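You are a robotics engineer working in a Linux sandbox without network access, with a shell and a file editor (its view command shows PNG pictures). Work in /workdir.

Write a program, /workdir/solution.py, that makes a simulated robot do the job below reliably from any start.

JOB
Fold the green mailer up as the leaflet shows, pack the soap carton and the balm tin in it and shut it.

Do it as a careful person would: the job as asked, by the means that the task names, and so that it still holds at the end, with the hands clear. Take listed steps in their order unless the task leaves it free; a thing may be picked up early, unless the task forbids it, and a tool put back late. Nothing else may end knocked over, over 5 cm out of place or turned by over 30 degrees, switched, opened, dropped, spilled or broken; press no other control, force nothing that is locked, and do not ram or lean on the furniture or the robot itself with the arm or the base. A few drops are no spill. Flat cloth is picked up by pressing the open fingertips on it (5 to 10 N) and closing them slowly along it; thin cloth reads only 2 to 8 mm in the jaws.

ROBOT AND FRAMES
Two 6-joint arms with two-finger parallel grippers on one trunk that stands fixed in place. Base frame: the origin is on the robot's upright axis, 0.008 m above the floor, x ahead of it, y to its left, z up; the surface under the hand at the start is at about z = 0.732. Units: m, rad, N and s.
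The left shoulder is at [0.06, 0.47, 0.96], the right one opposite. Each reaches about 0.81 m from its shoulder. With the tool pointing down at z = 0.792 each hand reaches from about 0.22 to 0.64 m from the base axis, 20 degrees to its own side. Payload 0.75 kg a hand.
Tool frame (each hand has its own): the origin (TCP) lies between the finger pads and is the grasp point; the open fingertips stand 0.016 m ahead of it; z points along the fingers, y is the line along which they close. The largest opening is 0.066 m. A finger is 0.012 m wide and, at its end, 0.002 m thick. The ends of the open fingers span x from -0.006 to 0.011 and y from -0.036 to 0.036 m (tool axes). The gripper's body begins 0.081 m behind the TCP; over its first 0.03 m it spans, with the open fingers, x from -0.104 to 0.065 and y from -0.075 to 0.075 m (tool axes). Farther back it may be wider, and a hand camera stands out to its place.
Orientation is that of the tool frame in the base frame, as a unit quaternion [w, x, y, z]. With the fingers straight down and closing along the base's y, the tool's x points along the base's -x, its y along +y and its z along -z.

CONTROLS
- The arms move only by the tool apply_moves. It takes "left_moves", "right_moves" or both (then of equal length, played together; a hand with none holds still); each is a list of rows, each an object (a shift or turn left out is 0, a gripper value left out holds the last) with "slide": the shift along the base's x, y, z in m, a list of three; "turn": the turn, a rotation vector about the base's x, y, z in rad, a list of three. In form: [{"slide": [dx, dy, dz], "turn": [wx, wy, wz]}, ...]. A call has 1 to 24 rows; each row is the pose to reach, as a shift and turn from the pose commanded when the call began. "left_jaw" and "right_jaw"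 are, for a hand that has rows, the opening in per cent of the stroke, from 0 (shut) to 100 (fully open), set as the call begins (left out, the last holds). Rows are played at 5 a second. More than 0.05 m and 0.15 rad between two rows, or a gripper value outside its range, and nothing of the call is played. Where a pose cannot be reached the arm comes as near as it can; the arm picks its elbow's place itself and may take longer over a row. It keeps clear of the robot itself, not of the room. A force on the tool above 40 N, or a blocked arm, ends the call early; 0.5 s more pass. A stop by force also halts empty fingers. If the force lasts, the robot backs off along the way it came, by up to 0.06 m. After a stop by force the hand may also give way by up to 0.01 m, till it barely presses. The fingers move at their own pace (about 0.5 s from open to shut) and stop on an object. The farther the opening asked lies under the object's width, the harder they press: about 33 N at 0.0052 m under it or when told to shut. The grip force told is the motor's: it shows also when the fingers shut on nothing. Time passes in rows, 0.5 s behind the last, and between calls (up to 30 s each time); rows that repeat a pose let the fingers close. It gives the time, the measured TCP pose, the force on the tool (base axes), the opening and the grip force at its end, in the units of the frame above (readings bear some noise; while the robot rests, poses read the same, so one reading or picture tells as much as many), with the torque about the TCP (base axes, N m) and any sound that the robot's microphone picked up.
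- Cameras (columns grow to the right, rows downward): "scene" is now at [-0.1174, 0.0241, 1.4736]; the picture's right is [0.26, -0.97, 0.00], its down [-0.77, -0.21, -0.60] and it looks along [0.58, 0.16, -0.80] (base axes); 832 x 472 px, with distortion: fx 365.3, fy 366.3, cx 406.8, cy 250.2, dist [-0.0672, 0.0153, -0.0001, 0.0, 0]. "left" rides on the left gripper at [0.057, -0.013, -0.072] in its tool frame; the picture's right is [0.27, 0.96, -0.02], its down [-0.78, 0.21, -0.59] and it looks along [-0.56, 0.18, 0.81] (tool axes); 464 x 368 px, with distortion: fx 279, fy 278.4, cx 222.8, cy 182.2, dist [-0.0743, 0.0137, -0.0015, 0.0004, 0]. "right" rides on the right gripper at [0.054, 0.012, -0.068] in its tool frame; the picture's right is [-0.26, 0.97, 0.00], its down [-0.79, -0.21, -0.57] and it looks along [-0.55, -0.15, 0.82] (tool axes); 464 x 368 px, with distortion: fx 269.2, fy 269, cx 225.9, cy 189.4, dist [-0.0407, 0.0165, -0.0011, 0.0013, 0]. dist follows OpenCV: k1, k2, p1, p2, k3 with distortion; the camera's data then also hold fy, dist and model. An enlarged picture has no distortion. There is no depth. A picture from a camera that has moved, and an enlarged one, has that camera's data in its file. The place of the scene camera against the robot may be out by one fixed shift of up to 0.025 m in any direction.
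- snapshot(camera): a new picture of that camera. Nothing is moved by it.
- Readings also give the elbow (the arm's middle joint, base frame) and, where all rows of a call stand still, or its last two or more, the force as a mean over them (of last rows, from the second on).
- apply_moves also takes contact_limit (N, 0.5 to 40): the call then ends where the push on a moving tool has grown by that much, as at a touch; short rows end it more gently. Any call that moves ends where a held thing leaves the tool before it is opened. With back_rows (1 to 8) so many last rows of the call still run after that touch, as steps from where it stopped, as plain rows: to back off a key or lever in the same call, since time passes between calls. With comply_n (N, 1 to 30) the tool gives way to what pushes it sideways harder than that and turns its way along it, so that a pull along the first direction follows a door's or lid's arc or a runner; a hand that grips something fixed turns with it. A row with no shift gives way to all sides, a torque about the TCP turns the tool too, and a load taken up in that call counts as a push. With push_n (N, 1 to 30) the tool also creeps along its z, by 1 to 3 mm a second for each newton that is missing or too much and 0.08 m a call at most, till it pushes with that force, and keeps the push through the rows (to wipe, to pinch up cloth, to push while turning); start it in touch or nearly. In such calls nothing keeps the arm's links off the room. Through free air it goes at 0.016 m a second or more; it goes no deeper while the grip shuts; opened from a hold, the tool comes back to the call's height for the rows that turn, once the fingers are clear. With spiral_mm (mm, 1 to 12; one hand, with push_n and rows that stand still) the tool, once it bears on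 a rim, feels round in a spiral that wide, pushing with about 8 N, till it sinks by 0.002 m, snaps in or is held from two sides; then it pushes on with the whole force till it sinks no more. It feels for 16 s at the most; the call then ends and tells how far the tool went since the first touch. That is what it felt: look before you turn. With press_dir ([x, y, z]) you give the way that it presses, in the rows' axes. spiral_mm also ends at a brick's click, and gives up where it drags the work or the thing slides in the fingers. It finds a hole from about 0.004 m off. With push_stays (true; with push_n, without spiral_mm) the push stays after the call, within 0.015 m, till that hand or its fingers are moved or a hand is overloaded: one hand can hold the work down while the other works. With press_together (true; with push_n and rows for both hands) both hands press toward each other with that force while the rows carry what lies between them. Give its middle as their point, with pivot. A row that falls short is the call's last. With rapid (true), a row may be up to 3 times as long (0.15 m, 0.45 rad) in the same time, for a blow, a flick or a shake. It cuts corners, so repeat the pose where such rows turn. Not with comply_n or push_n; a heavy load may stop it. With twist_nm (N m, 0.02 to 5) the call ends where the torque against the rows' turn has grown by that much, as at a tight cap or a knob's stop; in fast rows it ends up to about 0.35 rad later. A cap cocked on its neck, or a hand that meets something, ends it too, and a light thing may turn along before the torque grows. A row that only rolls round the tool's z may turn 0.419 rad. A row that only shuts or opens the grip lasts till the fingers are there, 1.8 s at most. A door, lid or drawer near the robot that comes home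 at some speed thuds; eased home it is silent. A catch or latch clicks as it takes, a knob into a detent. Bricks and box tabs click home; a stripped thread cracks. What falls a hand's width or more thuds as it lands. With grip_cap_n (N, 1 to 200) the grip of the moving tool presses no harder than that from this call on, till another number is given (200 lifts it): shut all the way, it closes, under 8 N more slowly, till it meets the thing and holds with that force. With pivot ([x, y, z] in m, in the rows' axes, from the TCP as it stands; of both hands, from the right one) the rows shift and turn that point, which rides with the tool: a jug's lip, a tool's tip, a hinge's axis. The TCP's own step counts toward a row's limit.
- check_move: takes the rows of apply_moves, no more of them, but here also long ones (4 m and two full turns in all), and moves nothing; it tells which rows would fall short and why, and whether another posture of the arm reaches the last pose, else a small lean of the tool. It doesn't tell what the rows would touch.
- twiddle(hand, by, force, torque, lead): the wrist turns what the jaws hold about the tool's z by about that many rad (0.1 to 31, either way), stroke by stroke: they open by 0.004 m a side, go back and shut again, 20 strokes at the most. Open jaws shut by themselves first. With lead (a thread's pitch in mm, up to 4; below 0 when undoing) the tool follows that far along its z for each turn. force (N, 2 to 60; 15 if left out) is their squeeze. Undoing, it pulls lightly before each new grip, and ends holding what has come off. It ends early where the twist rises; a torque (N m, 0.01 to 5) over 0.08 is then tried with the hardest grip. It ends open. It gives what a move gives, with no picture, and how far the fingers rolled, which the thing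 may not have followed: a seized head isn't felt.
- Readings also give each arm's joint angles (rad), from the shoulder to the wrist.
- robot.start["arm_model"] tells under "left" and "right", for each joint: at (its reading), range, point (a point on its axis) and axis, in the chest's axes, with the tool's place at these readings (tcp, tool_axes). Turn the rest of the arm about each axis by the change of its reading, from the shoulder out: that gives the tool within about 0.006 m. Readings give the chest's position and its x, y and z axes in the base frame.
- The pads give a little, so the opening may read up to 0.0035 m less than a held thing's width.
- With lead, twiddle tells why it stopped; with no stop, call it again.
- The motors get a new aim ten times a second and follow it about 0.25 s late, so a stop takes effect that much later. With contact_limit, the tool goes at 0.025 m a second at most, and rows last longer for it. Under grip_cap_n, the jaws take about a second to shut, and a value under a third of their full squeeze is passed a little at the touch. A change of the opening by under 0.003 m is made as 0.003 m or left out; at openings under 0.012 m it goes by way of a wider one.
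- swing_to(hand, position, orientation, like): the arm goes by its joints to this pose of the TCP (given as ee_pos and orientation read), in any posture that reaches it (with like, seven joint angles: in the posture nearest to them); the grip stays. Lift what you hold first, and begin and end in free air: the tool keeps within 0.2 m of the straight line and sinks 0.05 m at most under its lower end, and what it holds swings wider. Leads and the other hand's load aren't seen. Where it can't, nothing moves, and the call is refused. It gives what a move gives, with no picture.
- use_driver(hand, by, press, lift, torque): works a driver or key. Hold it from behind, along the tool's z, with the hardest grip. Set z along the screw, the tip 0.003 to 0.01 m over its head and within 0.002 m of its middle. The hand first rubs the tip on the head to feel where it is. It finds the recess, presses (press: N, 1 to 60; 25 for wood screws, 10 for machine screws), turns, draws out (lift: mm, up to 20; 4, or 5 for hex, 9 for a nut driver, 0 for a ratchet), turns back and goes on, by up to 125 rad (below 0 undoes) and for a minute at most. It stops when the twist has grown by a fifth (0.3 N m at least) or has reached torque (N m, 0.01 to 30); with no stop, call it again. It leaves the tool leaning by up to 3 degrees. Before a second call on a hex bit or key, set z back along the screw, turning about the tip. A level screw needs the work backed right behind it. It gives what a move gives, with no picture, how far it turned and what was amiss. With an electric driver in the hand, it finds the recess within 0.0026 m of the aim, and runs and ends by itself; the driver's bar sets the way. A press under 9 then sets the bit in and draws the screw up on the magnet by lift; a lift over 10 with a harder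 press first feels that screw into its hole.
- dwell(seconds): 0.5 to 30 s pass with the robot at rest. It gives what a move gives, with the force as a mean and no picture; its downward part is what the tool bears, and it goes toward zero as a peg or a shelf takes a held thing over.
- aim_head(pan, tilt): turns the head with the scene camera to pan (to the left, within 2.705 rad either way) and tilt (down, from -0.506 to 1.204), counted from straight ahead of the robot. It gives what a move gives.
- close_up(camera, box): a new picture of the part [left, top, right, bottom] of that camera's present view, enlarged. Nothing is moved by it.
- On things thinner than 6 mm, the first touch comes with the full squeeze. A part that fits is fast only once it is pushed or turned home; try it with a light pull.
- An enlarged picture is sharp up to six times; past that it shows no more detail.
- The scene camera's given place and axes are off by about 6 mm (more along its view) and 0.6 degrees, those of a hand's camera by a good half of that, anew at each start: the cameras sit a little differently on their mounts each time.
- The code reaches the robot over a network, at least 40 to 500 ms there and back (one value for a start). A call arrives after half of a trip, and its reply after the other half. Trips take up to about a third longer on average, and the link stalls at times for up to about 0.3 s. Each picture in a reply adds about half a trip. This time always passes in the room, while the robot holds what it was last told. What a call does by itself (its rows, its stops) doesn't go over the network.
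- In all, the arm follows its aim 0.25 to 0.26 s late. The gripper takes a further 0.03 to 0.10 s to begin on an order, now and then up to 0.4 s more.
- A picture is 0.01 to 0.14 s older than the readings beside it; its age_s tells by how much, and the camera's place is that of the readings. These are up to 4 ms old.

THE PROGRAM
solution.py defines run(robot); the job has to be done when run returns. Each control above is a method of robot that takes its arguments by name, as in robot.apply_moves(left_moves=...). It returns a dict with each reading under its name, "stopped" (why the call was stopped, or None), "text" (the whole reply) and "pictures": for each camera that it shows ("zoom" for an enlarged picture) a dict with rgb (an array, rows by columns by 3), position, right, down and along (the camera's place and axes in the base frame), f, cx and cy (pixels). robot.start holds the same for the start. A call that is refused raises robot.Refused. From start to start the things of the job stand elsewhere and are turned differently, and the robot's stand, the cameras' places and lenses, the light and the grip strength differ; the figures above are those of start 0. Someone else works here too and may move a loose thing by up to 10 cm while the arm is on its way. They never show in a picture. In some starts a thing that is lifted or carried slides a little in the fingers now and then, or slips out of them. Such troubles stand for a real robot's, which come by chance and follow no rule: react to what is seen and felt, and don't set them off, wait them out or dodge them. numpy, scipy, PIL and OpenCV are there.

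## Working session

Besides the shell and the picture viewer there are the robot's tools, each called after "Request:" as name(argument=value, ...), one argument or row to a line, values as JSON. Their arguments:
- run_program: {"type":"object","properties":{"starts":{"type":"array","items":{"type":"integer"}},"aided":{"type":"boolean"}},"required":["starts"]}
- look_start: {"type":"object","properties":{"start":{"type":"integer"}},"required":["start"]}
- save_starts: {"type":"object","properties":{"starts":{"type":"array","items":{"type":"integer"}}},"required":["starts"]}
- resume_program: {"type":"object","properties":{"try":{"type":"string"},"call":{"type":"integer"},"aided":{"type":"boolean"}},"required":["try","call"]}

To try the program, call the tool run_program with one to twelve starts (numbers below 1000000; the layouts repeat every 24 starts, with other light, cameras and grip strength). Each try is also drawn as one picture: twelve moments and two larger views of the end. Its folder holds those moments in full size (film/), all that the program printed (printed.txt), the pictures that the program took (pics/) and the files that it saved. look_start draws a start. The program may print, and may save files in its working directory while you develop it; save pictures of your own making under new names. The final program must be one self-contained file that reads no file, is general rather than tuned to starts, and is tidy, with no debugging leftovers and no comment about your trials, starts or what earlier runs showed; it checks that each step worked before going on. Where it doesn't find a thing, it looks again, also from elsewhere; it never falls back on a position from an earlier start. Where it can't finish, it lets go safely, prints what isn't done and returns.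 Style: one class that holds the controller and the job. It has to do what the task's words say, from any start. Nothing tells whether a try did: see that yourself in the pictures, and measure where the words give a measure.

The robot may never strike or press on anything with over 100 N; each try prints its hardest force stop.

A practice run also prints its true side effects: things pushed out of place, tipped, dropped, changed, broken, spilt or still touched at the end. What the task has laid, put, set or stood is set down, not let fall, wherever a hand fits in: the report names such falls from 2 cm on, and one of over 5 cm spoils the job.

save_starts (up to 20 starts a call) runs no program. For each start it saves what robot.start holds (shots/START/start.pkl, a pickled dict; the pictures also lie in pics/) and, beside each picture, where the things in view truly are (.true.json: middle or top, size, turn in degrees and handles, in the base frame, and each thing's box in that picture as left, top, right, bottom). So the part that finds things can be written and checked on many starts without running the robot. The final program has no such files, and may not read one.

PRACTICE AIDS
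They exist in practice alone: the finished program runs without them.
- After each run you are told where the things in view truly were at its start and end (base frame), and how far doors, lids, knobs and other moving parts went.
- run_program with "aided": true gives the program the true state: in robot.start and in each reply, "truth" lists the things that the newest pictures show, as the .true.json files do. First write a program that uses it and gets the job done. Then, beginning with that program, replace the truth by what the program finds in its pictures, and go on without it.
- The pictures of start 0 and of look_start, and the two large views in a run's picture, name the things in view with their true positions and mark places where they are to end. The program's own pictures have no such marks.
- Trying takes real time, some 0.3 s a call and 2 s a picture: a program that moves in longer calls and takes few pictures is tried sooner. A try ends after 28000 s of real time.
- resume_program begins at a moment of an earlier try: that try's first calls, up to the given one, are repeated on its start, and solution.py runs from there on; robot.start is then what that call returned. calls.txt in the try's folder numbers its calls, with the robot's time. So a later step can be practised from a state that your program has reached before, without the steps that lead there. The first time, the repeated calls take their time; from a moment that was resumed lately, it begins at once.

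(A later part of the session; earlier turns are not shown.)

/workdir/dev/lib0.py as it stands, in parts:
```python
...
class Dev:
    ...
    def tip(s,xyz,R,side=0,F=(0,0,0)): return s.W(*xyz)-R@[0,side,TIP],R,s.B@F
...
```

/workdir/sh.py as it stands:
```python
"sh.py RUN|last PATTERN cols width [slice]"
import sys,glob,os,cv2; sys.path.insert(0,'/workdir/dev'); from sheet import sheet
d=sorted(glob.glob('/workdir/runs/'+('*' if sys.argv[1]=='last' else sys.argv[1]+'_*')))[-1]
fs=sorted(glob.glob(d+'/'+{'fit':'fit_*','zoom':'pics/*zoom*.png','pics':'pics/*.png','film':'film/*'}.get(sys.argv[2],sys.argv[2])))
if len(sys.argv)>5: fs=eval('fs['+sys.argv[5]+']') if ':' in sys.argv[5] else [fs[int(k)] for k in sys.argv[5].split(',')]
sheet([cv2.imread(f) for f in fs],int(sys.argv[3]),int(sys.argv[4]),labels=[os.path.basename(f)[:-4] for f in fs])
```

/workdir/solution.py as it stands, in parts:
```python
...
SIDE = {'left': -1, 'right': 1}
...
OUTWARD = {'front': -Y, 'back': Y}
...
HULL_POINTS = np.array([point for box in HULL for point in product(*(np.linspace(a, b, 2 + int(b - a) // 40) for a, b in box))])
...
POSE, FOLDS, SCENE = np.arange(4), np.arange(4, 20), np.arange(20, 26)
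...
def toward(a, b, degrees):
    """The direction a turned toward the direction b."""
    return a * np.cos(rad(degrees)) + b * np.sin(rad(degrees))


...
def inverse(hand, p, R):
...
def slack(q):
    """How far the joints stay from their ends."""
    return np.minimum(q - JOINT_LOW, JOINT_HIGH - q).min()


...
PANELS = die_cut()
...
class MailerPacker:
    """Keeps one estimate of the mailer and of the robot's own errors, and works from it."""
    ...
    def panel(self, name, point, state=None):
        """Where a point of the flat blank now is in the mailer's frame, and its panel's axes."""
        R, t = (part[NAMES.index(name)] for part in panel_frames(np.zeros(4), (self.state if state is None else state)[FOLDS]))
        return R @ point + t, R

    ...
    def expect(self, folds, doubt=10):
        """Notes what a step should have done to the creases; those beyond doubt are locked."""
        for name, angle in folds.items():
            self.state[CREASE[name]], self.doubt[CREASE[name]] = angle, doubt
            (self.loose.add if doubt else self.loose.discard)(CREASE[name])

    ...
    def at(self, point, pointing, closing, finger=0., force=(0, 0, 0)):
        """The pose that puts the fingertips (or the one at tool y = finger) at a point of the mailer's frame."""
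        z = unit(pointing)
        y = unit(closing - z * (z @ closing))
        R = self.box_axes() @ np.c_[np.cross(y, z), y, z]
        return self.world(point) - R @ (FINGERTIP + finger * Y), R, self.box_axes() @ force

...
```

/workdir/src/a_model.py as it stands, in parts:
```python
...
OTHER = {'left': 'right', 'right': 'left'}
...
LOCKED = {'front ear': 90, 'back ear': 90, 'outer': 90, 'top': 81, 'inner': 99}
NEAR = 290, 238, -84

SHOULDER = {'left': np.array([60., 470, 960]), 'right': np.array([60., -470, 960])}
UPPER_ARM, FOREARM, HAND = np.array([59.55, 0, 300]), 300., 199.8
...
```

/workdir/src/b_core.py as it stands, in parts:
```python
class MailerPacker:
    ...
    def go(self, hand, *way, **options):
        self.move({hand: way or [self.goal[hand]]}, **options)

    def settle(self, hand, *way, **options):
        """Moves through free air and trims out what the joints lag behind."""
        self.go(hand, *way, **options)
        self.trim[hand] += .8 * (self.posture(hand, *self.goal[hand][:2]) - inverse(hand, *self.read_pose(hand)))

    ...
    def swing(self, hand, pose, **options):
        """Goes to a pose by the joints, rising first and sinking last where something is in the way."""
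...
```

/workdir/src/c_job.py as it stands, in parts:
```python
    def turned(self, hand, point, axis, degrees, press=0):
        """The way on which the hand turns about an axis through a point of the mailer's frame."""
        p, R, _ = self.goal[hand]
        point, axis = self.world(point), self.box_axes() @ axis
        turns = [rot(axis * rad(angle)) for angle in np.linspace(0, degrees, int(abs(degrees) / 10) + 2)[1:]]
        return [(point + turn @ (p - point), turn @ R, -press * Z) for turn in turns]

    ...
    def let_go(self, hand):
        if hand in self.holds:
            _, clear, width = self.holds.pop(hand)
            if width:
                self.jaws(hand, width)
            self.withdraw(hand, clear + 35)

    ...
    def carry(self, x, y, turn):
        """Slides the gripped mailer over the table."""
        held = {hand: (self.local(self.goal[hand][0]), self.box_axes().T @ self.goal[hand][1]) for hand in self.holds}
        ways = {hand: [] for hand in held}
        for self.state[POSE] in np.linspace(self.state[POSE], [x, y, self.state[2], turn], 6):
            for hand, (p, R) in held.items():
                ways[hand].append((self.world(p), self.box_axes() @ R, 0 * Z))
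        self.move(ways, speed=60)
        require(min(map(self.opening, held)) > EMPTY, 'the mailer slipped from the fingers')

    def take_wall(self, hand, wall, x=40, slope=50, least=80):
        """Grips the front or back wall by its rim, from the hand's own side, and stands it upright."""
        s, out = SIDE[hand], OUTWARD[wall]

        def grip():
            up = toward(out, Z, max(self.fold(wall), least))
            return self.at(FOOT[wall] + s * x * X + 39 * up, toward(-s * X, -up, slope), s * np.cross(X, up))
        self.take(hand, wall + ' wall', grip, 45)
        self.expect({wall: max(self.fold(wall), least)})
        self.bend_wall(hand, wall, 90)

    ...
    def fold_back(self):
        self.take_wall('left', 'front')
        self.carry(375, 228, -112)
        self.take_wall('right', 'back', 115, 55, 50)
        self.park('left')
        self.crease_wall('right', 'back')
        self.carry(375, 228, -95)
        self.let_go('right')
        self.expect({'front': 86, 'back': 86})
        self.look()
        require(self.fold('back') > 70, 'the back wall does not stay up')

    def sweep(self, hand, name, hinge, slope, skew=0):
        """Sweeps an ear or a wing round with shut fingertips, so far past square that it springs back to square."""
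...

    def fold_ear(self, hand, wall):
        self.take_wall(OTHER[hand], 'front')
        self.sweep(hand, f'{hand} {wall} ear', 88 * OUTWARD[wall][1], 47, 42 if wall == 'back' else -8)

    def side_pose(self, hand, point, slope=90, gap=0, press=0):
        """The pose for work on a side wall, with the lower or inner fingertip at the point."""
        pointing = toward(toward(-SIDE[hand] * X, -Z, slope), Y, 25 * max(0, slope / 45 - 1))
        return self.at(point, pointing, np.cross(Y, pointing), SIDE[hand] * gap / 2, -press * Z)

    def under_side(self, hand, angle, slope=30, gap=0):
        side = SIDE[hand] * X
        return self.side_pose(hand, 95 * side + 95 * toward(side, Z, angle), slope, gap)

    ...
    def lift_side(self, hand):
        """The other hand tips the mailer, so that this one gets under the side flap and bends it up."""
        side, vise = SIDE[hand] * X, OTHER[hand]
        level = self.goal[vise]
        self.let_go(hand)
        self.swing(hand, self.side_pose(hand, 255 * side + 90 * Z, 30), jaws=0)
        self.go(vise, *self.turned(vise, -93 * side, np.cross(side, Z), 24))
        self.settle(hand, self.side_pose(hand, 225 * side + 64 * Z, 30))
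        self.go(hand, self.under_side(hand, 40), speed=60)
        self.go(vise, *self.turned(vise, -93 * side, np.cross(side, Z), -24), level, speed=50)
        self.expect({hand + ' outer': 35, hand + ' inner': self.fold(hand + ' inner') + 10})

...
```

Request:
resume_program(
  try="062_start10",
  call=26,
  aided=true,
)

```text
start 10: the program ran to its end; ended at 496 s after 195 calls; force stops 0; side effects: order box front is still touched; order box right back ear is still touched; picture: runs/063_start10/film.png
truly, at the start (base frame, m): green mailer middle [0.331, 0.165, 0.737], turned -88.0 degrees; soap carton middle [0.331, -0.12, 0.755], turned 168.0 degrees; green mailer inside top [0.335, 0.165, 0.738], turned -88.0 degrees; balm tin middle [0.357, -0.193, 0.754], turned -92.0 degrees; order board middle [0.344, -0.174, 0.74], turned -168.0 degrees; green mailer right inner wall middle [0.337, -0.029, 0.737], turned to 0.0 degrees (shut 90.0, open 0.0); green mailer right wall top middle [0.336, 0.005, 0.737], turned to 0.0 degrees (shut 90.0, open 0.0); green mailer left outer wall middle [0.327, 0.29, 0.737], turned to -0.0 degrees (shut 90.0, open 0.0); green mailer left back ear middle [0.414, 0.283, 0.737], turned to 0.0 degrees (shut 90.0, open 0.0); green mailer back wall middle [0.419, 0.168, 0.737], turned to -0.0 degrees (shut 90.0, open 0.0); green mailer right outer wall middle [0.335, 0.04, 0.737], turned to -0.0 degrees (shut 90.0, open 0.0); green mailer left wall top middle [0.326, 0.325, 0.737], turned to 0.0 degrees (shut 90.0, open 0.0); green mailer left front ear middle [0.241, 0.277, 0.737], turned to -0.0 degrees (shut 90.0, open 0.0); green mailer front wall middle [0.243, 0.163, 0.737], turned to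 0.0 degrees (shut 90.0, open 0.0); green mailer left inner wall middle [0.325, 0.359, 0.737], turned to 0.0 degrees (shut 90.0, open 0.0); green mailer right front ear middle [0.248, 0.048, 0.737], turned to -0.0 degrees (shut 90.0, open 0.0)
truly, at the end (base frame, m): green mailer middle [0.396, 0.23, 0.737], turned -96.0 degrees; soap carton middle [0.331, -0.12, 0.755], turned 168.0 degrees; green mailer inside top [0.4, 0.23, 0.738], turned -96.0 degrees; balm tin middle [0.357, -0.193, 0.754], turned -92.0 degrees; green mailer right back ear middle [0.44, 0.152, 0.772], turned to 131.8 degrees (shut 90.0, open 0.0); green mailer left front ear middle [0.374, 0.321, 0.767], turned to 94.9 degrees (shut 90.0, open 0.0); green mailer front wall middle [0.34, 0.236, 0.768], turned to 90.1 degrees (shut 90.0, open 0.0); green mailer right outer wall middle [0.383, 0.106, 0.737], turned to 0.5 degrees (shut 90.0, open 0.0); green mailer back wall middle [0.465, 0.223, 0.766], turned to 66.0 degrees (shut 90.0, open 0.0); green mailer right lid wing middle [0.49, 0.115, 0.845], turned to 1.3 degrees (shut 90.0, open 0.0); green mailer right front ear middle [0.328, 0.122, 0.767], turned to -1.1 degrees (shut 90.0, open 0.0); green mailer right wall top middle [0.38, 0.071, 0.738], turned to 0.8 degrees (shut 90.0, open 0.0); green mailer left outer wall middle [0.409, 0.355, 0.737], turned to 0.4 degrees (shut 90.0, open 0.0); green mailer left back ear middle [0.451, 0.317, 0.775], turned to 86.4 degrees (shut 90.0, open 0.0); green mailer lid middle [0.501, 0.22, 0.845], turned to -0.5 degrees (shut 90.0, open 0.0); green mailer left wall top middle [0.412, 0.389, 0.737], turned to 0.6 degrees (shut 90.0, open 0.0)
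truly, parts that move: green mailer right inner wall turns from 90 (shut) to 0 (open) degrees: 0 at the start, 0 to 0 on the way, 0 at the end; green mailer right wall top turns from 90 (shut) to 0 (open) degrees: 0 at the start, 0 to 1.4 on the way, 0.8 at the end; green mailer left outer wall turns from 90 (shut) to 0 (open) degrees: -0 at the start, -0.8 to 0.6 on the way, 0.4 at the end; green mailer left back ear turns from 90 (shut) to 0 (open) degrees: 0 at the start, -3.6 to 145.8 on the way, 86.4 at the end; green mailer back wall turns from 90 (shut) to 0 (open) degrees: -0 at the start, -0.3 to 137.1 on the way, 66 at the end; green mailer right outer wall turns from 90 (shut) to 0 (open) degrees: -0 at the start, -0.1 to 0.8 on the way, 0.5 at the end; green mailer left wall top turns from 90 (shut) to 0 (open) degrees: 0 at the start, -4.2 to 6.4 on the way, 0.6 at the end; green mailer left front ear turns from 90 (shut) to 0 (open) degrees: -0 at the start, -6.7 to 159.7 on the way, 94.9 at the end
```

```bash
cd /workdir && ./lg 170 | grep -E '!|=====| fit' | tail -50
```

```text
28 fit 234/241 321,165,733,-88 off 10,-0,2,0 t0 
37 fit 231/235 318,165,733,-88 off 9,1,3,0 t0 Li=24
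46 fit 225/232 315,163,733,-89 off 9,-0,3,-0 t0 Li=41
55 fit 227/228 315,160,733,-89 off 9,1,3,0 t0 Li=56
69 fit 215/222 298,229,733,-82 off 10,-0,3,0 t0 Li=56
69 ===== fetch
71 fit 223/229 299,229,733,-82 off 9,-0,3,0 t0 Li=56
80 fit 226/229 298,234,733,-82 off 9,0,3,0 t0 tuck=9 Li=54
89 fit 218/224 296,235,733,-82 off 10,-1,3,-1 t0 tuck=31 Li=54
98 fit 219/226 293,234,733,-82 off 10,0,3,0 t0 tuck=46 Li=54
110 fit 206/217 290,234,733,-83 off 10,-0,3,-0 t0 tuck=87 Li=55
121 fit 219/232 390,237,733,-95 off 9,-1,3,-1 t0 b=48 tuck=16 Li=56
121 ===== lift_back
126 fit 189/199 390,237,733,-95 off 9,-0,3,-1 t0 b=49 tuck=17 Li=56
135 fit 185/195 390,237,733,-95 off 9,-0,3,-1 t0 f=25 b=49 tuck=18 Li=56
144 fit 180/192 391,237,733,-96 off 9,-0,3,-0 t0 f=42 b=48 tuck=18 Li=54
153 fit 145/171 395,237,733,-96 off 7,0,3,-0 t0 f=58 b=47 tuck=21 Li=53
156 fit 139/157 396,237,733,-97 off 6,0,3,1 t0 f=59 b=52 lid=-6(#1) tuck=23 Li=56
165 ===== fold_front
169 fit 222/233 376,227,733,-112 off 8,0,3,-0 t0 f=89 b=36 tuck=17 Li=54
185 fit 295/317 378,229,733,-97 off 9,-0,3,0 t0 f=83 b=78 tuck=19 Li=54
185 ===== fold_back
187 fit 246/268 378,229,733,-97 off 9,-0,3,0 t0 f=83 b=78 tuck=19 Li=54
195 fit 241/254 379,230,733,-97 off 9,0,3,-0 t0 f=90 b=76 tuck=19 Li=53
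200 fit 252/261 380,229,733,-97 off 9,-1,3,-1 t0 f=90 b=61 tuck=19 LbE=88 Li=55
200 ===== fold_ear_left_back
203 fit 246/258 380,229,733,-97 off 9,-1,3,-1 t0 f=90 b=61 tuck=19 LbE=88 Li=55
208 fit 245/257 383,228,733,-98 off 9,-1,3,-0 t0 f=90 b=62 tuck=19 LfE=96 LbE=87 Li=55
208 ===== fold_ear_left_front
210 fit 227/238 383,228,733,-98 off 9,-1,3,-0 t0 f=90 b=62 tuck=19 LfE=96 LbE=88 Li=55
219 fit 260/273 384,227,733,-98 off 9,-0,3,-0 t0 f=89 b=63 tuck=19 LfE=98 LbE=87 Li=55
221 sweep r 63,43,42 e6,-9,2 F24,-7,5 w0.0 g24 M396,230,-96,t0 LbE=86 LfE=95 RbE=132 b=66 f=90 !right hand out of reach, approached as far as the arm can: row 19 (row 19:
221 !ERR a pose is out of reach
```

```bash
cd /workdir && cat > tmp/sw.py <<'E'
import sys,pickle; sys.path.insert(0,'/workdir')
from solution import *
class R: start=pickle.load(open('/workdir/shots/10/start.pkl','rb'))
d=MailerPacker(R)
def poses(hand,name,hinge,slope,skew):
    side = SIDE[hand] * X
    def pose(angle, radius=39):
        point, axes = d.panel(PANELS[name][0], PANELS[name][1] + hinge * Y)
        point += radius * toward(side, axes[:, 2], angle) + 4 * toward(side, axes[:, 2], angle - 90)
        ahead = toward(-side, Y, np.interp(angle, (30, 100), (0, skew)))
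        return d.at(point, toward(ahead, -Z, slope), np.cross(Z, ahead))
    return [pose(-32,45),*map(pose,np.linspace(0,153,11)),pose(35,90)]
d.expect({'back':62,'front':90})
for P in [(384,228,-98),(375,228,-90),(360,228,-90),(350,228,-90),(350,228,-100),(350,228,-80),(375,228,-80),(335,228,-90)]:
  d.state[POSE]=P[0],P[1],730,P[2]
  out=[]
  for hand,wall,slope,skew in [('right','back',47,42),('right','back',42,42),('right','back',47,30),('right','back',42,30),('right','front',47,-8),('left','back',47,42),('left','front',47,-8)]:
    ps=poses(hand,f'{hand} {wall} ear',88*OUTWARD[wall][1],slope,skew); q=np.array([inverse(hand,*p[:2]) for p in ps])
    H=np.vstack([HULL_POINTS@p[1].T+p[0] for p in ps])
    out.append('%.2f/%3d'%(slack(q),np.maximum(H[:,0]-170,H[:,2]-833).min()))
  print(P,*out)
E
python3 tmp/sw.py; python3 sh.py last zoom 3 520 -6:
```

```text
(384, 228, -98) -0.09/ 96 -0.05/ 85 -0.01/105 -0.04/ 93 0.03/ 26 0.31/133 0.28/ 79
(375, 228, -90) -0.08/103 -0.04/ 89 -0.08/122 -0.04/115 0.04/ 46 0.28/103 0.17/ 46
(360, 228, -90) -0.02/ 96 -0.05/ 85 -0.00/107 -0.02/100 0.08/ 31 0.22/ 96 0.12/ 31
(350, 228, -90) 0.01/ 86 -0.07/ 78 0.03/103 -0.04/ 90 0.10/ 21 0.18/ 86 0.08/ 21
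(350, 228, -100) 0.01/ 73 -0.14/ 63 0.03/ 80 -0.11/ 68 -0.06/-10 0.33/106 0.21/ 52
(350, 228, -80) -0.26/106 -0.28/ 99 -0.26/129 -0.28/127 0.00/ 52 -0.00/ 73 -0.11/-10
(375, 228, -80) -0.26/131 -0.28/124 -0.26/154 -0.28/152 -0.13/ 77 0.07/ 82 -0.00/ 11
(335, 228, -90) 0.05/ 79 -0.09/ 66 0.08/ 92 -0.06/ 85 0.10/  6 0.12/ 79 0.02/  6
```

View /workdir/tmp/m.png

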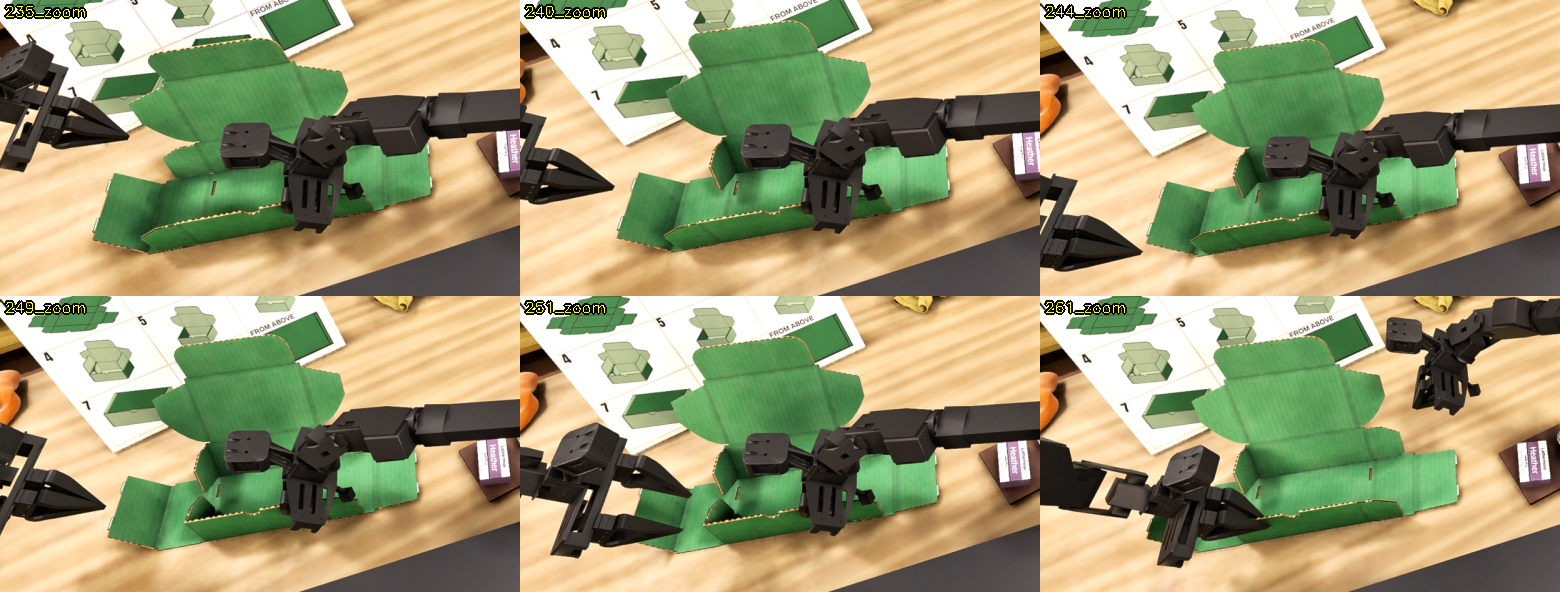

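```bash
cd /workdir && sed -i 's/^for P in .*/for P in [(365,190,-95),(355,190,-92),(355,190,-88),(345,190,-90),(355,180,-90),(370,180,-90),(355,228,-97),(365,228,-97)]:/; s/(.right.,.back.,42,42)/("right","back",52,36)/; s/(.right.,.back.,42,30)/("right","front",52,-8)/' tmp/sw.py && python3 tmp/sw.py
```

```text
(365, 190, -95) -0.02/ 86 0.14/103 0.01/103 0.08/ 18 0.05/ 18 0.25/105 0.21/ 51
(355, 190, -92) -0.02/ 84 0.14/102 0.01/103 0.11/ 19 0.10/ 18 0.22/ 97 0.13/ 32
(355, 190, -88) 0.02/ 97 0.09/115 0.05/110 0.18/ 31 0.17/ 32 0.13/ 84 0.07/ 18
(345, 190, -90) -0.03/ 82 0.14/ 98 0.00/101 0.12/ 16 0.12/ 16 0.13/ 82 0.06/ 16
(355, 180, -90) -0.03/ 91 0.14/108 -0.00/105 0.14/ 26 0.14/ 26 0.16/ 91 0.10/ 26
(370, 180, -90) 0.00/101 0.11/118 0.03/117 0.16/ 41 0.16/ 41 0.21/101 0.16/ 41
(355, 228, -97) 0.01/ 80 -0.03/ 93 0.06/ 89 0.08/  3 -0.00/  3 0.32/103 0.19/ 47
(365, 228, -97) -0.02/ 82 -0.07/ 97 0.04/ 99 0.07/ 11 0.02/ 11 0.31/110 0.22/ 57
```

```bash
cd /workdir && python3 - <<'E'
p='src/c_job.py'; s=open(p).read()
s=s.replace("""        self.take_wall(OTHER[hand], 'front')
        self.sweep(hand, f'{hand} {wall} ear', 88 * OUTWARD[wall][1], 47, 42 if wall == 'back' else -8)
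""","""        self.hold_for(hand)
        self.sweep(hand, f'{hand} {wall} ear', 88 * OUTWARD[wall][1], 51, 38 if wall == 'back' else -5)
""")
s=s.replace("""    def fold_ear(self""",'''    def hold_for(self, hand):
        """The other hand holds the mailer by its front wall, well within this one's reach."""
        self.take_wall(OTHER[hand], 'front')
        if np.abs(self.state[[0, 1, 3]] - WORKPLACE[hand]) @ [1, 1, 3] > 25:
            self.tip(hand, 10)
            self.carry(*WORKPLACE[hand])
            self.tip(hand, -10)

    def fold_ear(self''')
s=s.replace("""    def take_wall(self""",'''    def tip(self, side, degrees):
        """The hand on the other side raises this side of the mailer."""
        self.go(OTHER[side], *self.turned(OTHER[side], -93 * SIDE[side] * X, -SIDE[side] * Y, degrees), speed=50)

    def take_wall(self''')
a=s.index("        side, vise = SIDE[hand] * X, OTHER[hand]"); b=s.index("        self.expect({hand + ' outer': 35")
s=s[:a]+'''        side = SIDE[hand] * X
        self.let_go(hand)
        self.swing(hand, self.side_pose(hand, 255 * side + 90 * Z, 30), jaws=0)
        self.tip(hand, 24)
        self.settle(hand, self.side_pose(hand, 225 * side + 64 * Z, 30))
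        self.go(hand, self.under_side(hand, 40), speed=60)
        self.tip(hand, -24)
'''+s[b:]
s=s.replace("""        self.take_wall('left', 'front')
        self.carry(385, 225, -90)
""","        self.hold_for('right')\n")
s=s.replace("self.carry(375, 228, -95)","self.carry(*WORKPLACE['left'])")
open(p,'w').write(s)
p='src/a_model.py'; s=open(p).read()
s=s.replace("NEAR = 290, 238, -84\n","NEAR = 290, 238, -84\nWORKPLACE = {'left': (365, 228, -95), 'right': (362, 185, -90)}\n")
open(p,'w').write(s)
E
./mk a1; python3 dry.py 10 | grep -v '^$' | grep -v '^='; ./mk a1 063 fold_ear_left_front
```

```text
 151 park left {'tuck/hull2': '1/24:0 2/24:0 3/24:10'} [-12. -10. 119.   0.  70.  29.]
 153 bend_wall right {'deck': 1.0} [ 77.  63.  62. -80.  48.  48.]
 199 tip left {'q5': 3.01} [ -7.  32. 140. -94.  64. 172.]
 206 take left {'tuck/hull4': '20/21:2 21/21:0'} [-47.  13. 117.  26.  36. 114.]
 223 lift_side left {'tuck/hull2': '2/24:7 3/24:5 6/24:5 7/24:2 8/24:6', 'tuck/hull1': '4/24:4 5/24:5'} [-12.   7. 119. -22.  66.  76.]
063_start10 call 208
```

Request:
resume_program(
  try="063_start10",
  call=208,
  aided=true,
)

```text
start 10: the program ran to its end; ended at 555 s after 34 calls; force stops 0; side effects: order box front is still touched; order box right inner is still touched; picture: runs/064_start10/film.png
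truly, at the start (base frame, m): green mailer middle [0.331, 0.165, 0.737], turned -88.0 degrees; soap carton middle [0.331, -0.12, 0.755], turned 168.0 degrees; green mailer inside top [0.335, 0.165, 0.738], turned -88.0 degrees; balm tin middle [0.357, -0.193, 0.754], turned -92.0 degrees; order board middle [0.344, -0.174, 0.74], turned -168.0 degrees; green mailer right inner wall middle [0.337, -0.029, 0.737], turned to 0.0 degrees (shut 90.0, open 0.0); green mailer right wall top middle [0.336, 0.005, 0.737], turned to 0.0 degrees (shut 90.0, open 0.0); green mailer left outer wall middle [0.327, 0.29, 0.737], turned to -0.0 degrees (shut 90.0, open 0.0); green mailer left back ear middle [0.414, 0.283, 0.737], turned to 0.0 degrees (shut 90.0, open 0.0); green mailer back wall middle [0.419, 0.168, 0.737], turned to -0.0 degrees (shut 90.0, open 0.0); green mailer right outer wall middle [0.335, 0.04, 0.737], turned to -0.0 degrees (shut 90.0, open 0.0); green mailer left wall top middle [0.326, 0.325, 0.737], turned to 0.0 degrees (shut 90.0, open 0.0); green mailer left front ear middle [0.241, 0.277, 0.737], turned to -0.0 degrees (shut 90.0, open 0.0); green mailer front wall middle [0.243, 0.163, 0.737], turned to 0.0 degrees (shut 90.0, open 0.0); green mailer left inner wall middle [0.325, 0.359, 0.737], turned to 0.0 degrees (shut 90.0, open 0.0); green mailer right front ear middle [0.248, 0.048, 0.737], turned to -0.0 degrees (shut 90.0, open 0.0)
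truly, at the end (base frame, m): green mailer middle [0.382, 0.12, 0.738], turned -90.0 degrees; soap carton middle [0.331, -0.12, 0.755], turned 168.0 degrees; green mailer inside top [0.386, 0.12, 0.739], turned -90.0 degrees; balm tin middle [0.357, -0.193, 0.754], turned -92.0 degrees; green mailer right inner wall middle [0.383, -0.05, 0.802], turned to 6.8 degrees (shut 90.0, open 0.0); green mailer right wall top middle [0.383, -0.028, 0.776], turned to 7.6 degrees (shut 90.0, open 0.0); green mailer left front ear middle [0.351, 0.208, 0.768], turned to 93.0 degrees (shut 90.0, open 0.0); green mailer front wall middle [0.326, 0.119, 0.769], turned to 90.4 degrees (shut 90.0, open 0.0); green mailer right outer wall middle [0.382, 0.0, 0.756], turned to 35.3 degrees (shut 90.0, open 0.0); green mailer right front ear middle [0.351, 0.029, 0.768], turned to 89.7 degrees (shut 90.0, open 0.0); green mailer right back ear middle [0.43, 0.028, 0.775], turned to 85.6 degrees (shut 90.0, open 0.0); green mailer left outer wall middle [0.381, 0.244, 0.743], turned to 9.3 degrees (shut 90.0, open 0.0); green mailer left back ear middle [0.429, 0.211, 0.775], turned to 86.1 degrees (shut 90.0, open 0.0); green mailer left wall top middle [0.381, 0.279, 0.748], turned to 0.6 degrees (shut 90.0, open 0.0); order board middle [0.344, -0.174, 0.74], turned -168.0 degrees; green mailer back wall middle [0.453, 0.12, 0.765], turned to 63.8 degrees (shut 90.0, open 0.0)
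truly, parts that move: green mailer right inner wall turns from 90 (shut) to 0 (open) degrees: 0 at the start, 0 to 7 on the way, 6.8 at the end; green mailer right wall top turns from 90 (shut) to 0 (open) degrees: 0 at the start, 0 to 7.9 on the way, 7.6 at the end; green mailer left outer wall turns from 90 (shut) to 0 (open) degrees: -0 at the start, -0.8 to 23.8 on the way, 9.3 at the end; green mailer left back ear turns from 90 (shut) to 0 (open) degrees: 0 at the start, -3.6 to 145.8 on the way, 86.1 at the end; green mailer back wall turns from 90 (shut) to 0 (open) degrees: -0 at the start, -0.3 to 137.1 on the way, 63.8 at the end; green mailer right outer wall turns from 90 (shut) to 0 (open) degrees: -0 at the start, -0.1 to 36.4 on the way, 35.3 at the end; green mailer left wall top turns from 90 (shut) to 0 (open) degrees: 0 at the start, -4.2 to 6.4 on the way, 0.6 at the end; green mailer left front ear turns from 90 (shut) to 0 (open) degrees: -0 at the start, -6.7 to 159.7 on the way, 93 at the end
```

```bash
cd /workdir && ./lg 170 | grep -E '!|=====| fit' | tail -50
```

```text
210 fit 227/239 383,228,733,-98 off 9,-1,3,-0 t0 f=90 b=62 tuck=19 LfE=96 LbE=88 Li=56
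222 fit 245/261 369,182,733,-90 off 6,-0,5,0 t2 f=88 b=65 tuck=20 LfE=109(#93) LbE=86 Li=53
227 fit 241/265 371,184,733,-89 off 6,-0,4,0 t1 f=88 b=63 tuck=20 LfE=110(#93) LbE=87 Li=53 RbE=94(#86)
227 ===== fold_ear_right_back
230 fit 215/225 365,184,733,-90 off 9,-0,3,-0 t0 f=90 b=63 tuck=20 LfE=111(#93) LbE=87 Li=55 RbE=90
235 fit 241/257 365,185,733,-90 off 9,-1,3,0 t0 f=90 b=63 tuck=19 LfE=110(#93) LbE=87 Li=54 RfE=89 RbE=86
235 ===== fold_ear_right_front
242 !ERR the mailer slipped from the fingers
```

```bash
cd /workdir && sed -i 's/require(min(map(self.opening, held))/require(max(map(self.opening, held))/' src/c_job.py; ./mk a1 064 fold_ear_right_front
```

```text
064_start10 call 235
```

Request:
resume_program(
  try="064_start10",
  call=235,
  aided=true,
)

```text
start 10: the program ran to its end; ended at 593 s after 27 calls; force stops 0; side effects: order box right front ear is still touched; order box left back ear is still touched; order box front is still touched; picture: runs/065_start10/film.png
truly, at the start (base frame, m): green mailer middle [0.331, 0.165, 0.737], turned -88.0 degrees; soap carton middle [0.331, -0.12, 0.755], turned 168.0 degrees; green mailer inside top [0.335, 0.165, 0.738], turned -88.0 degrees; balm tin middle [0.357, -0.193, 0.754], turned -92.0 degrees; order board middle [0.344, -0.174, 0.74], turned -168.0 degrees; green mailer right inner wall middle [0.337, -0.029, 0.737], turned to 0.0 degrees (shut 90.0, open 0.0); green mailer right wall top middle [0.336, 0.005, 0.737], turned to 0.0 degrees (shut 90.0, open 0.0); green mailer left outer wall middle [0.327, 0.29, 0.737], turned to -0.0 degrees (shut 90.0, open 0.0); green mailer left back ear middle [0.414, 0.283, 0.737], turned to 0.0 degrees (shut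 90.0, open 0.0); green mailer back wall middle [0.419, 0.168, 0.737], turned to -0.0 degrees (shut 90.0, open 0.0); green mailer right outer wall middle [0.335, 0.04, 0.737], turned to -0.0 degrees (shut 90.0, open 0.0); green mailer left wall top middle [0.326, 0.325, 0.737], turned to 0.0 degrees (shut 90.0, open 0.0); green mailer left front ear middle [0.241, 0.277, 0.737], turned to -0.0 degrees (shut 90.0, open 0.0); green mailer front wall middle [0.243, 0.163, 0.737], turned to 0.0 degrees (shut 90.0, open 0.0); green mailer left inner wall middle [0.325, 0.359, 0.737], turned to 0.0 degrees (shut 90.0, open 0.0); green mailer right front ear middle [0.248, 0.048, 0.737], turned to -0.0 degrees (shut 90.0, open 0.0)
truly, at the end (base frame, m): green mailer middle [0.399, 0.169, 0.737], turned -85.0 degrees; soap carton middle [0.331, -0.12, 0.755], turned 168.0 degrees; green mailer inside top [0.403, 0.169, 0.738], turned -85.0 degrees; balm tin middle [0.357, -0.193, 0.754], turned -92.0 degrees; green mailer right front ear middle [0.368, 0.074, 0.772], turned to 85.9 degrees (shut 90.0, open 0.0); green mailer left back ear middle [0.423, 0.264, 0.768], turned to 84.4 degrees (shut 90.0, open 0.0); green mailer right outer wall middle [0.411, 0.046, 0.745], turned to 15.4 degrees (shut 90.0, open 0.0); green mailer right back ear middle [0.44, 0.08, 0.768], turned to 85.4 degrees (shut 90.0, open 0.0); green mailer left outer wall middle [0.388, 0.293, 0.737], turned to 0.7 degrees (shut 90.0, open 0.0); green mailer left front ear middle [0.352, 0.254, 0.772], turned to 92.8 degrees (shut 90.0, open 0.0); green mailer right wall top middle [0.414, 0.012, 0.755], turned to 1.0 degrees (shut 90.0, open 0.0); green mailer left lid wing middle [0.449, 0.279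, 0.855], turned to 0.1 degrees (shut 90.0, open 0.0); green mailer left wall top middle [0.385, 0.328, 0.738], turned to 0.6 degrees (shut 90.0, open 0.0); green mailer left inner wall middle [0.383, 0.349, 0.763], turned to 53.8 degrees (shut 90.0, open 0.0); green mailer front wall middle [0.336, 0.163, 0.767], turned to 75.9 degrees (shut 90.0, open 0.0); green mailer right inner wall middle [0.416, -0.02, 0.765], turned to 1.1 degrees (shut 90.0, open 0.0)
truly, parts that move: green mailer right inner wall turns from 90 (shut) to 0 (open) degrees: 0 at the start, 0 to 7.2 on the way, 1.1 at the end; green mailer right wall top turns from 90 (shut) to 0 (open) degrees: 0 at the start, 0 to 8 on the way, 1 at the end; green mailer left outer wall turns from 90 (shut) to 0 (open) degrees: -0 at the start, -0 to 11.9 on the way, 0.7 at the end; green mailer left back ear turns from 90 (shut) to 0 (open) degrees: 0 at the start, 0 to 89 on the way, 84.4 at the end; green mailer back wall turns from 90 (shut) to 0 (open) degrees: -0 at the start, -0 to 89.1 on the way, 89.1 at the end; green mailer right outer wall turns from 90 (shut) to 0 (open) degrees: -0 at the start, -0 to 37.3 on the way, 15.4 at the end; green mailer left wall top turns from 90 (shut) to 0 (open) degrees: 0 at the start, 0 to 0.6 on the way, 0.6 at the end; green mailer left front ear turns from 90 (shut) to 0 (open) degrees: -0 at the start, -0 to 94.9 on the way, 92.8 at the end
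```

```bash
cd /workdir && ./lg 200 | grep -E '!|=====| fit' | tail -50
```

```text
247 fit 261/279 377,169,733,-91 off 9,0,3,-1 t0 f=83 b=65 tuck=18 LfE=93 LbE=87 Li=54 RfE=95 RbE=85 Ro=13 Ri=6
253 fit 239/250 380,168,733,-90 off 8,-0,3,0 t0 f=83 b=89 tuck=20 LfE=92 LbE=89 Li=54 RfE=89 RbE=84 Ro=14 Ri=5
262 roll_side r 93,-2,10 e3,-2,-2 F13,-4,9 w1.9 g30 M399,169,-85,t0 LbE=84 LfE=93 Li=54 RbE=85 RfE=86 Ro=15 f=76 !right hand out of reach, approached as far as the arm can: row 2 (row 2: joint 2 at it
262 !ERR a pose is out of reach
```

```bash
cd /workdir && ./lg 150 | sed 's/LbE=[0-9]* LfE=[0-9]*//' | head -22; python3 sh.py last zoom 2 700
```

```text
236 bend_wall l -40,-56,41 e1,3,0 F2,6,1 w1.9 g30 M375,184,-90,t0  Li=54 RbE=86 RfE=90 b=64 f=91
237 swing r 256,1,89 e1,1,-1 F-6,7,-9 w0.0 g23 M375,184,-90,t0  Li=54 RfE=90 b=64 f=91
238 tip l -61,-59,59 e1,0,0 F1,-2,6 w1.9 g30 M371,195,-91,t15  Li=54 Lo=12 RfE=90 b=64 f=90
239 lift_side r 225,1,65 e0,1,1 F6,-5,5 w0.0 g24 M371,195,-91,t16  Li=54 Lo=12 RfE=90 b=64 f=90
240 lift_side r 169,1,62 e1,1,1 F9,-7,5 w0.0 g23 M372,196,-91,t16  Li=54 Lo=12 RbE=86 RfE=90 Ro=5 b=64 f=90
241 tip l -39,-55,44 e1,4,3 F-3,-1,-6 w1.9 g30 M376,183,-90,t1  RbE=86 RfE=90 Ri=7 Ro=37 Rt=8 b=64 f=91
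242 carry l -39,-55,43 e1,4,2 F-6,-6,6 w1.9 g30 r 169,-1,57 e1,-1,-4 F-6,8,-10 w0.0 g24 M382,119,-90,t0  RbE=86 RfE=90 Ri=7 Ro=36 Rt=8 b=
243 jaws l -38,-57,42 e2,2,2 F-6,-6,4 w34.8 g0 M386,169,-92,t0  RbE=86 RfE=90 Ro=16 b=66 f=84
244 withdraw l -90,-56,114 e2,1,3 F2,0,-8 w34.8 g0 M386,169,-92,t0  RbE=86 RfE=90 Ro=16 b=66 f=84
245 swing l -92,58,122 e-1,1,1 F-8,-10,-1 w40.0 g0 M386,169,-92,t0  RbE=86 RfE=90 Ro=16 b=66 tuck=19
247 fit 261/279 377,169,733,-91 off 9,0,3,-1 t0 f=83 b=65 tuck=18 LfE=93 LbE=87 Li=54 RfE=95 RbE=85 Ro=13 Ri=6
248 handfit 83/93 [-0.6  0.6  0.1]
249 take l -91,52,84 e0,0,-2 F8,11,-4 w40.0 g0 M386,169,-92,t0  Li=54 Ro=16 b=66
250 take l -91,52,48 e0,0,1 F2,2,5 w40.0 g0 M386,169,-92,t0  Li=54 Ro=16 b=66
251 jaws l -91,52,47 e0,0,1 F2,1,6 w1.9 g30 M388,168,-90,t0  Li=54 Ro=15 b=66
252 bend_wall l -90,36,43 e1,1,2 F5,6,1 w1.9 g30 M388,168,-90,t0  Li=54 Ro=15 b=89 f=84
253 fit 239/250 380,168,733,-90 off 8,-0,3,0 t0 f=83 b=89 tuck=20 LfE=92 LbE=89 Li=54 RfE=89 RbE=84 Ro=14 Ri=5
254 roll_side r 154,0,74 e-2,0,1 F7,-7,5 w0.0 g24 M388,168,-90,t0  Li=54 RbE=85 Ro=15 b=89
255 roll_side r 141,-2,67 e-2,-2,-2 F0,1,-8 w65.6 g0 M388,168,-90,t0  Li=54 RbE=85 RfE=90 Ro=15
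256 roll_side r 90,-6,23 e0,-6,-9 F-28,12,-7 w65.6 g0 M399,166,-85,t0  Li=54 RbE=85 RfE=90 Ro=15 b=89 f=84
257 roll_side r 89,-4,17 e-1,-4,-3 F22,-10,4 w53.7 g0 M399,166,-85,t0  Li=54 RbE=85 RfE=90 Ro=15 b=89 f=82
258 roll_side r 88,-3,13 e-2,-3,0 F-8,3,1 w43.7 g0 M399,166,-85,t0  Li=54 RbE=85 RfE=90 Ro=15 b=89 f=78
```

View /workdir/tmp/m.png

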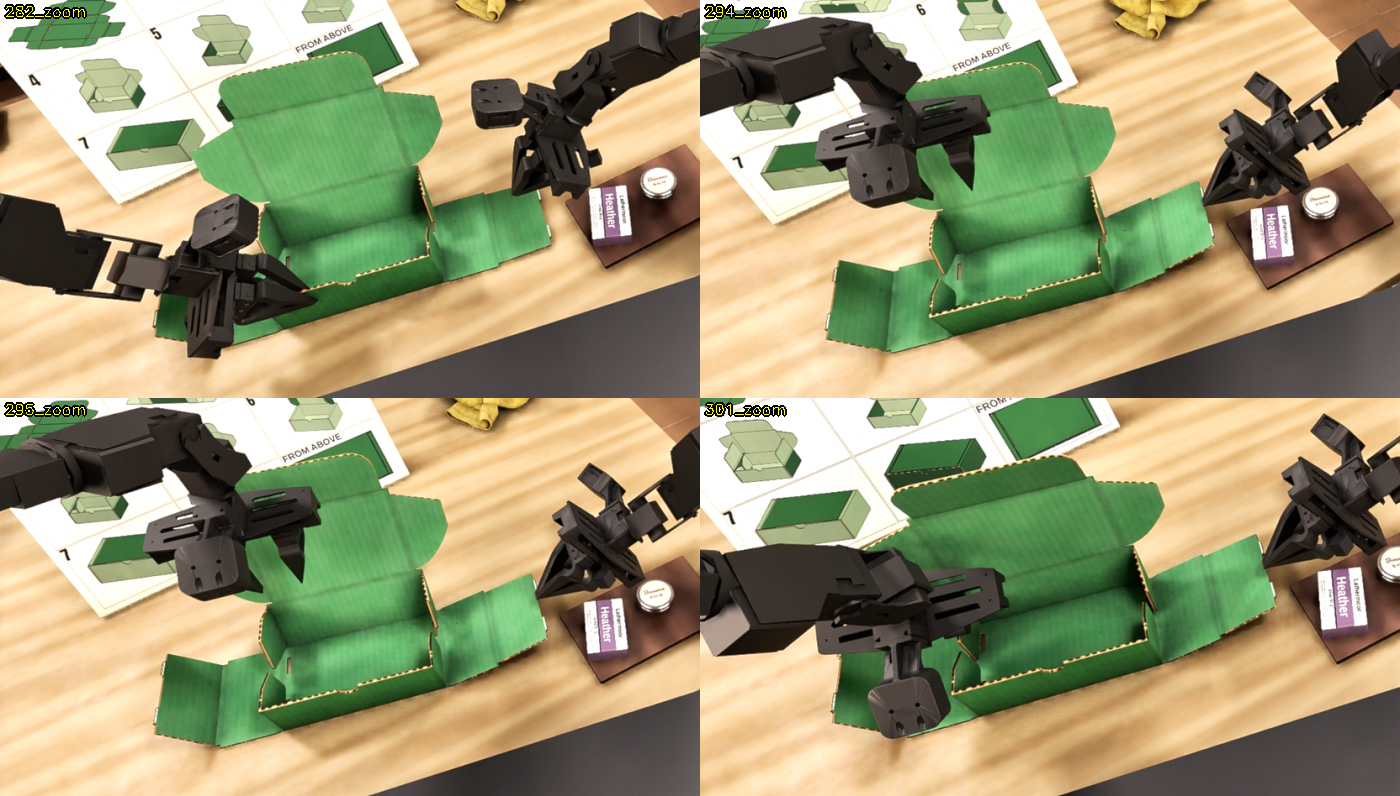

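```bash
cd /workdir && ./lg 150 063 | sed 's/Li=[0-9]*//' | awk '$1>=157 && $1<=200' | grep -v fit
```

```text
158 take l -26,-88,78 e-1,0,-1 F-2,-4,4 w51.0 g0 M402,237,-96,t0  b=48 f=59
159 take l -25,-71,37 e0,0,0 F-4,-6,5 w51.0 g0 M402,237,-96,t0  b=48 f=59
160 jaws l -25,-70,37 e0,1,-1 F-7,-6,4 w1.9 g30 M403,237,-97,t0  b=48 f=68
161 bend_wall l -26,-58,38 e-1,-1,-2 F-5,-9,4 w1.9 g30 M403,237,-97,t0 b=48 f=89
162 withdraw r 191,-3,66 e0,-1,-4 F-11,6,-9 w0.0 g23 M403,236,-96,t0 b=48 f=90
163 bend_wall l -23,-28,26 e2,-2,0 F-5,-15,10 w2.2 g30 M406,235,-97,t0 LfE=-3  RfE=-3 b=31 f=139
165 bend_wall l -24,-57,39 e1,0,-1 F5,10,-5 w1.9 g30 M404,236,-96,t0  b=36 f=90
165 ===== fold_front
166 bend_wall l -24,-57,39 e1,0,-1 F5,9,-5 w1.9 g30 M404,236,-96,t0  b=36 f=90
167 carry l -25,-55,39 e0,1,-1 F3,10,-6 w1.9 g30 M385,228,-111,t0 b=36 f=89
168 swing r 162,124,85 e1,3,1 F16,-8,4 w49.7 g0 M384,227,-112,t0 b=36 f=89
171 take r 140,102,60 e0,-3,1 F17,-9,4 w49.7 g0 M384,227,-112,t0 b=36 f=89
172 take r 115,82,31 e0,0,0 F19,-8,6 w49.7 g0 M384,227,-112,t0 b=36 f=89
173 jaws r 114,83,31 e-1,1,0 F6,-3,5 w1.9 g30 M384,227,-112,t0 b=48 f=89
174 bend_wall r 113,57,42 e-2,1,2 F-14,3,-1 w1.9 g30 M384,227,-112,t0 b=89 f=89
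175 jaws l -26,-57,39 e0,1,-1 F3,9,-5 w34.8 g0 M384,227,-112,t0 b=89 f=83
176 withdraw l -25,-56,130 e1,1,-1 F1,1,-7 w34.8 g0 M384,228,-111,t0 b=89 f=83 tuck=19
178 swing l -215,-139,233 e1,1,1 F-4,11,1 w34.8 g0 M384,228,-111,t0 b=89 f=83 tuck=19
179 bend_wall r 113,27,30 e-2,2,5 F13,2,11 w2.4 g30 M384,228,-111,t0 b=137 f=83 tuck=19
181 bend_wall r 114,56,42 e-1,0,2 F17,-3,7 w1.9 g30 M384,227,-112,t1 b=90 f=83 tuck=19
182 carry r 114,56,42 e-1,0,2 F18,-13,5 w1.9 g31 M387,229,-97,t0 b=90 f=83 tuck=19
183 jaws r 114,57,43 e-1,1,3 F6,-5,3 w34.8 g0 M387,229,-97,t0 b=79 f=83 tuck=19
184 withdraw r 159,59,114 e-1,2,-2 F-14,10,-6 w34.8 g0 M387,229,-97,t0  b=79 f=83 tuck=19
185 ===== fold_back
186 swing r 89,-72,102 e-2,-3,1 F-1,0,4 w50.0 g0 M387,229,-97,t0  b=79 f=83 tuck=19
189 take r 69,-64,75 e0,2,0 F18,-5,2 w50.0 g0 M387,229,-97,t0 b=79 f=83 tuck=19
190 take r 40,-59,40 e0,3,0 F23,-5,4 w50.0 g0 M387,229,-97,t0 b=79 f=83
191 jaws r 39,-59,41 e-1,2,1 F6,-1,4 w1.9 g30 M389,229,-97,t0 b=78 f=83
192 bend_wall r 39,-57,41 e-1,0,0 F20,-7,7 w1.9 g30 M388,230,-97,t0 b=78 f=90
194 swing l -175,89,76 e-1,0,-2 F3,-11,4 w0.0 g24 M388,230,-97,t0  b=78 f=90
196 sweep l -150,91,51 e0,0,0 F-2,3,4 w0.0 g24 M388,230,-97,t0  b=78 f=90
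197 sweep l -55,49,39 e2,5,2 F-2,-8,6 w0.0 g23 M389,228,-98,t0 LbE=146  b=63 f=90
199 sweep l -200,15,79 e0,0,-1 F2,0,-8 w0.0 g24 M389,228,-98,t0 LbE=86  b=63 f=90
200 ===== fold_ear_left_back
```

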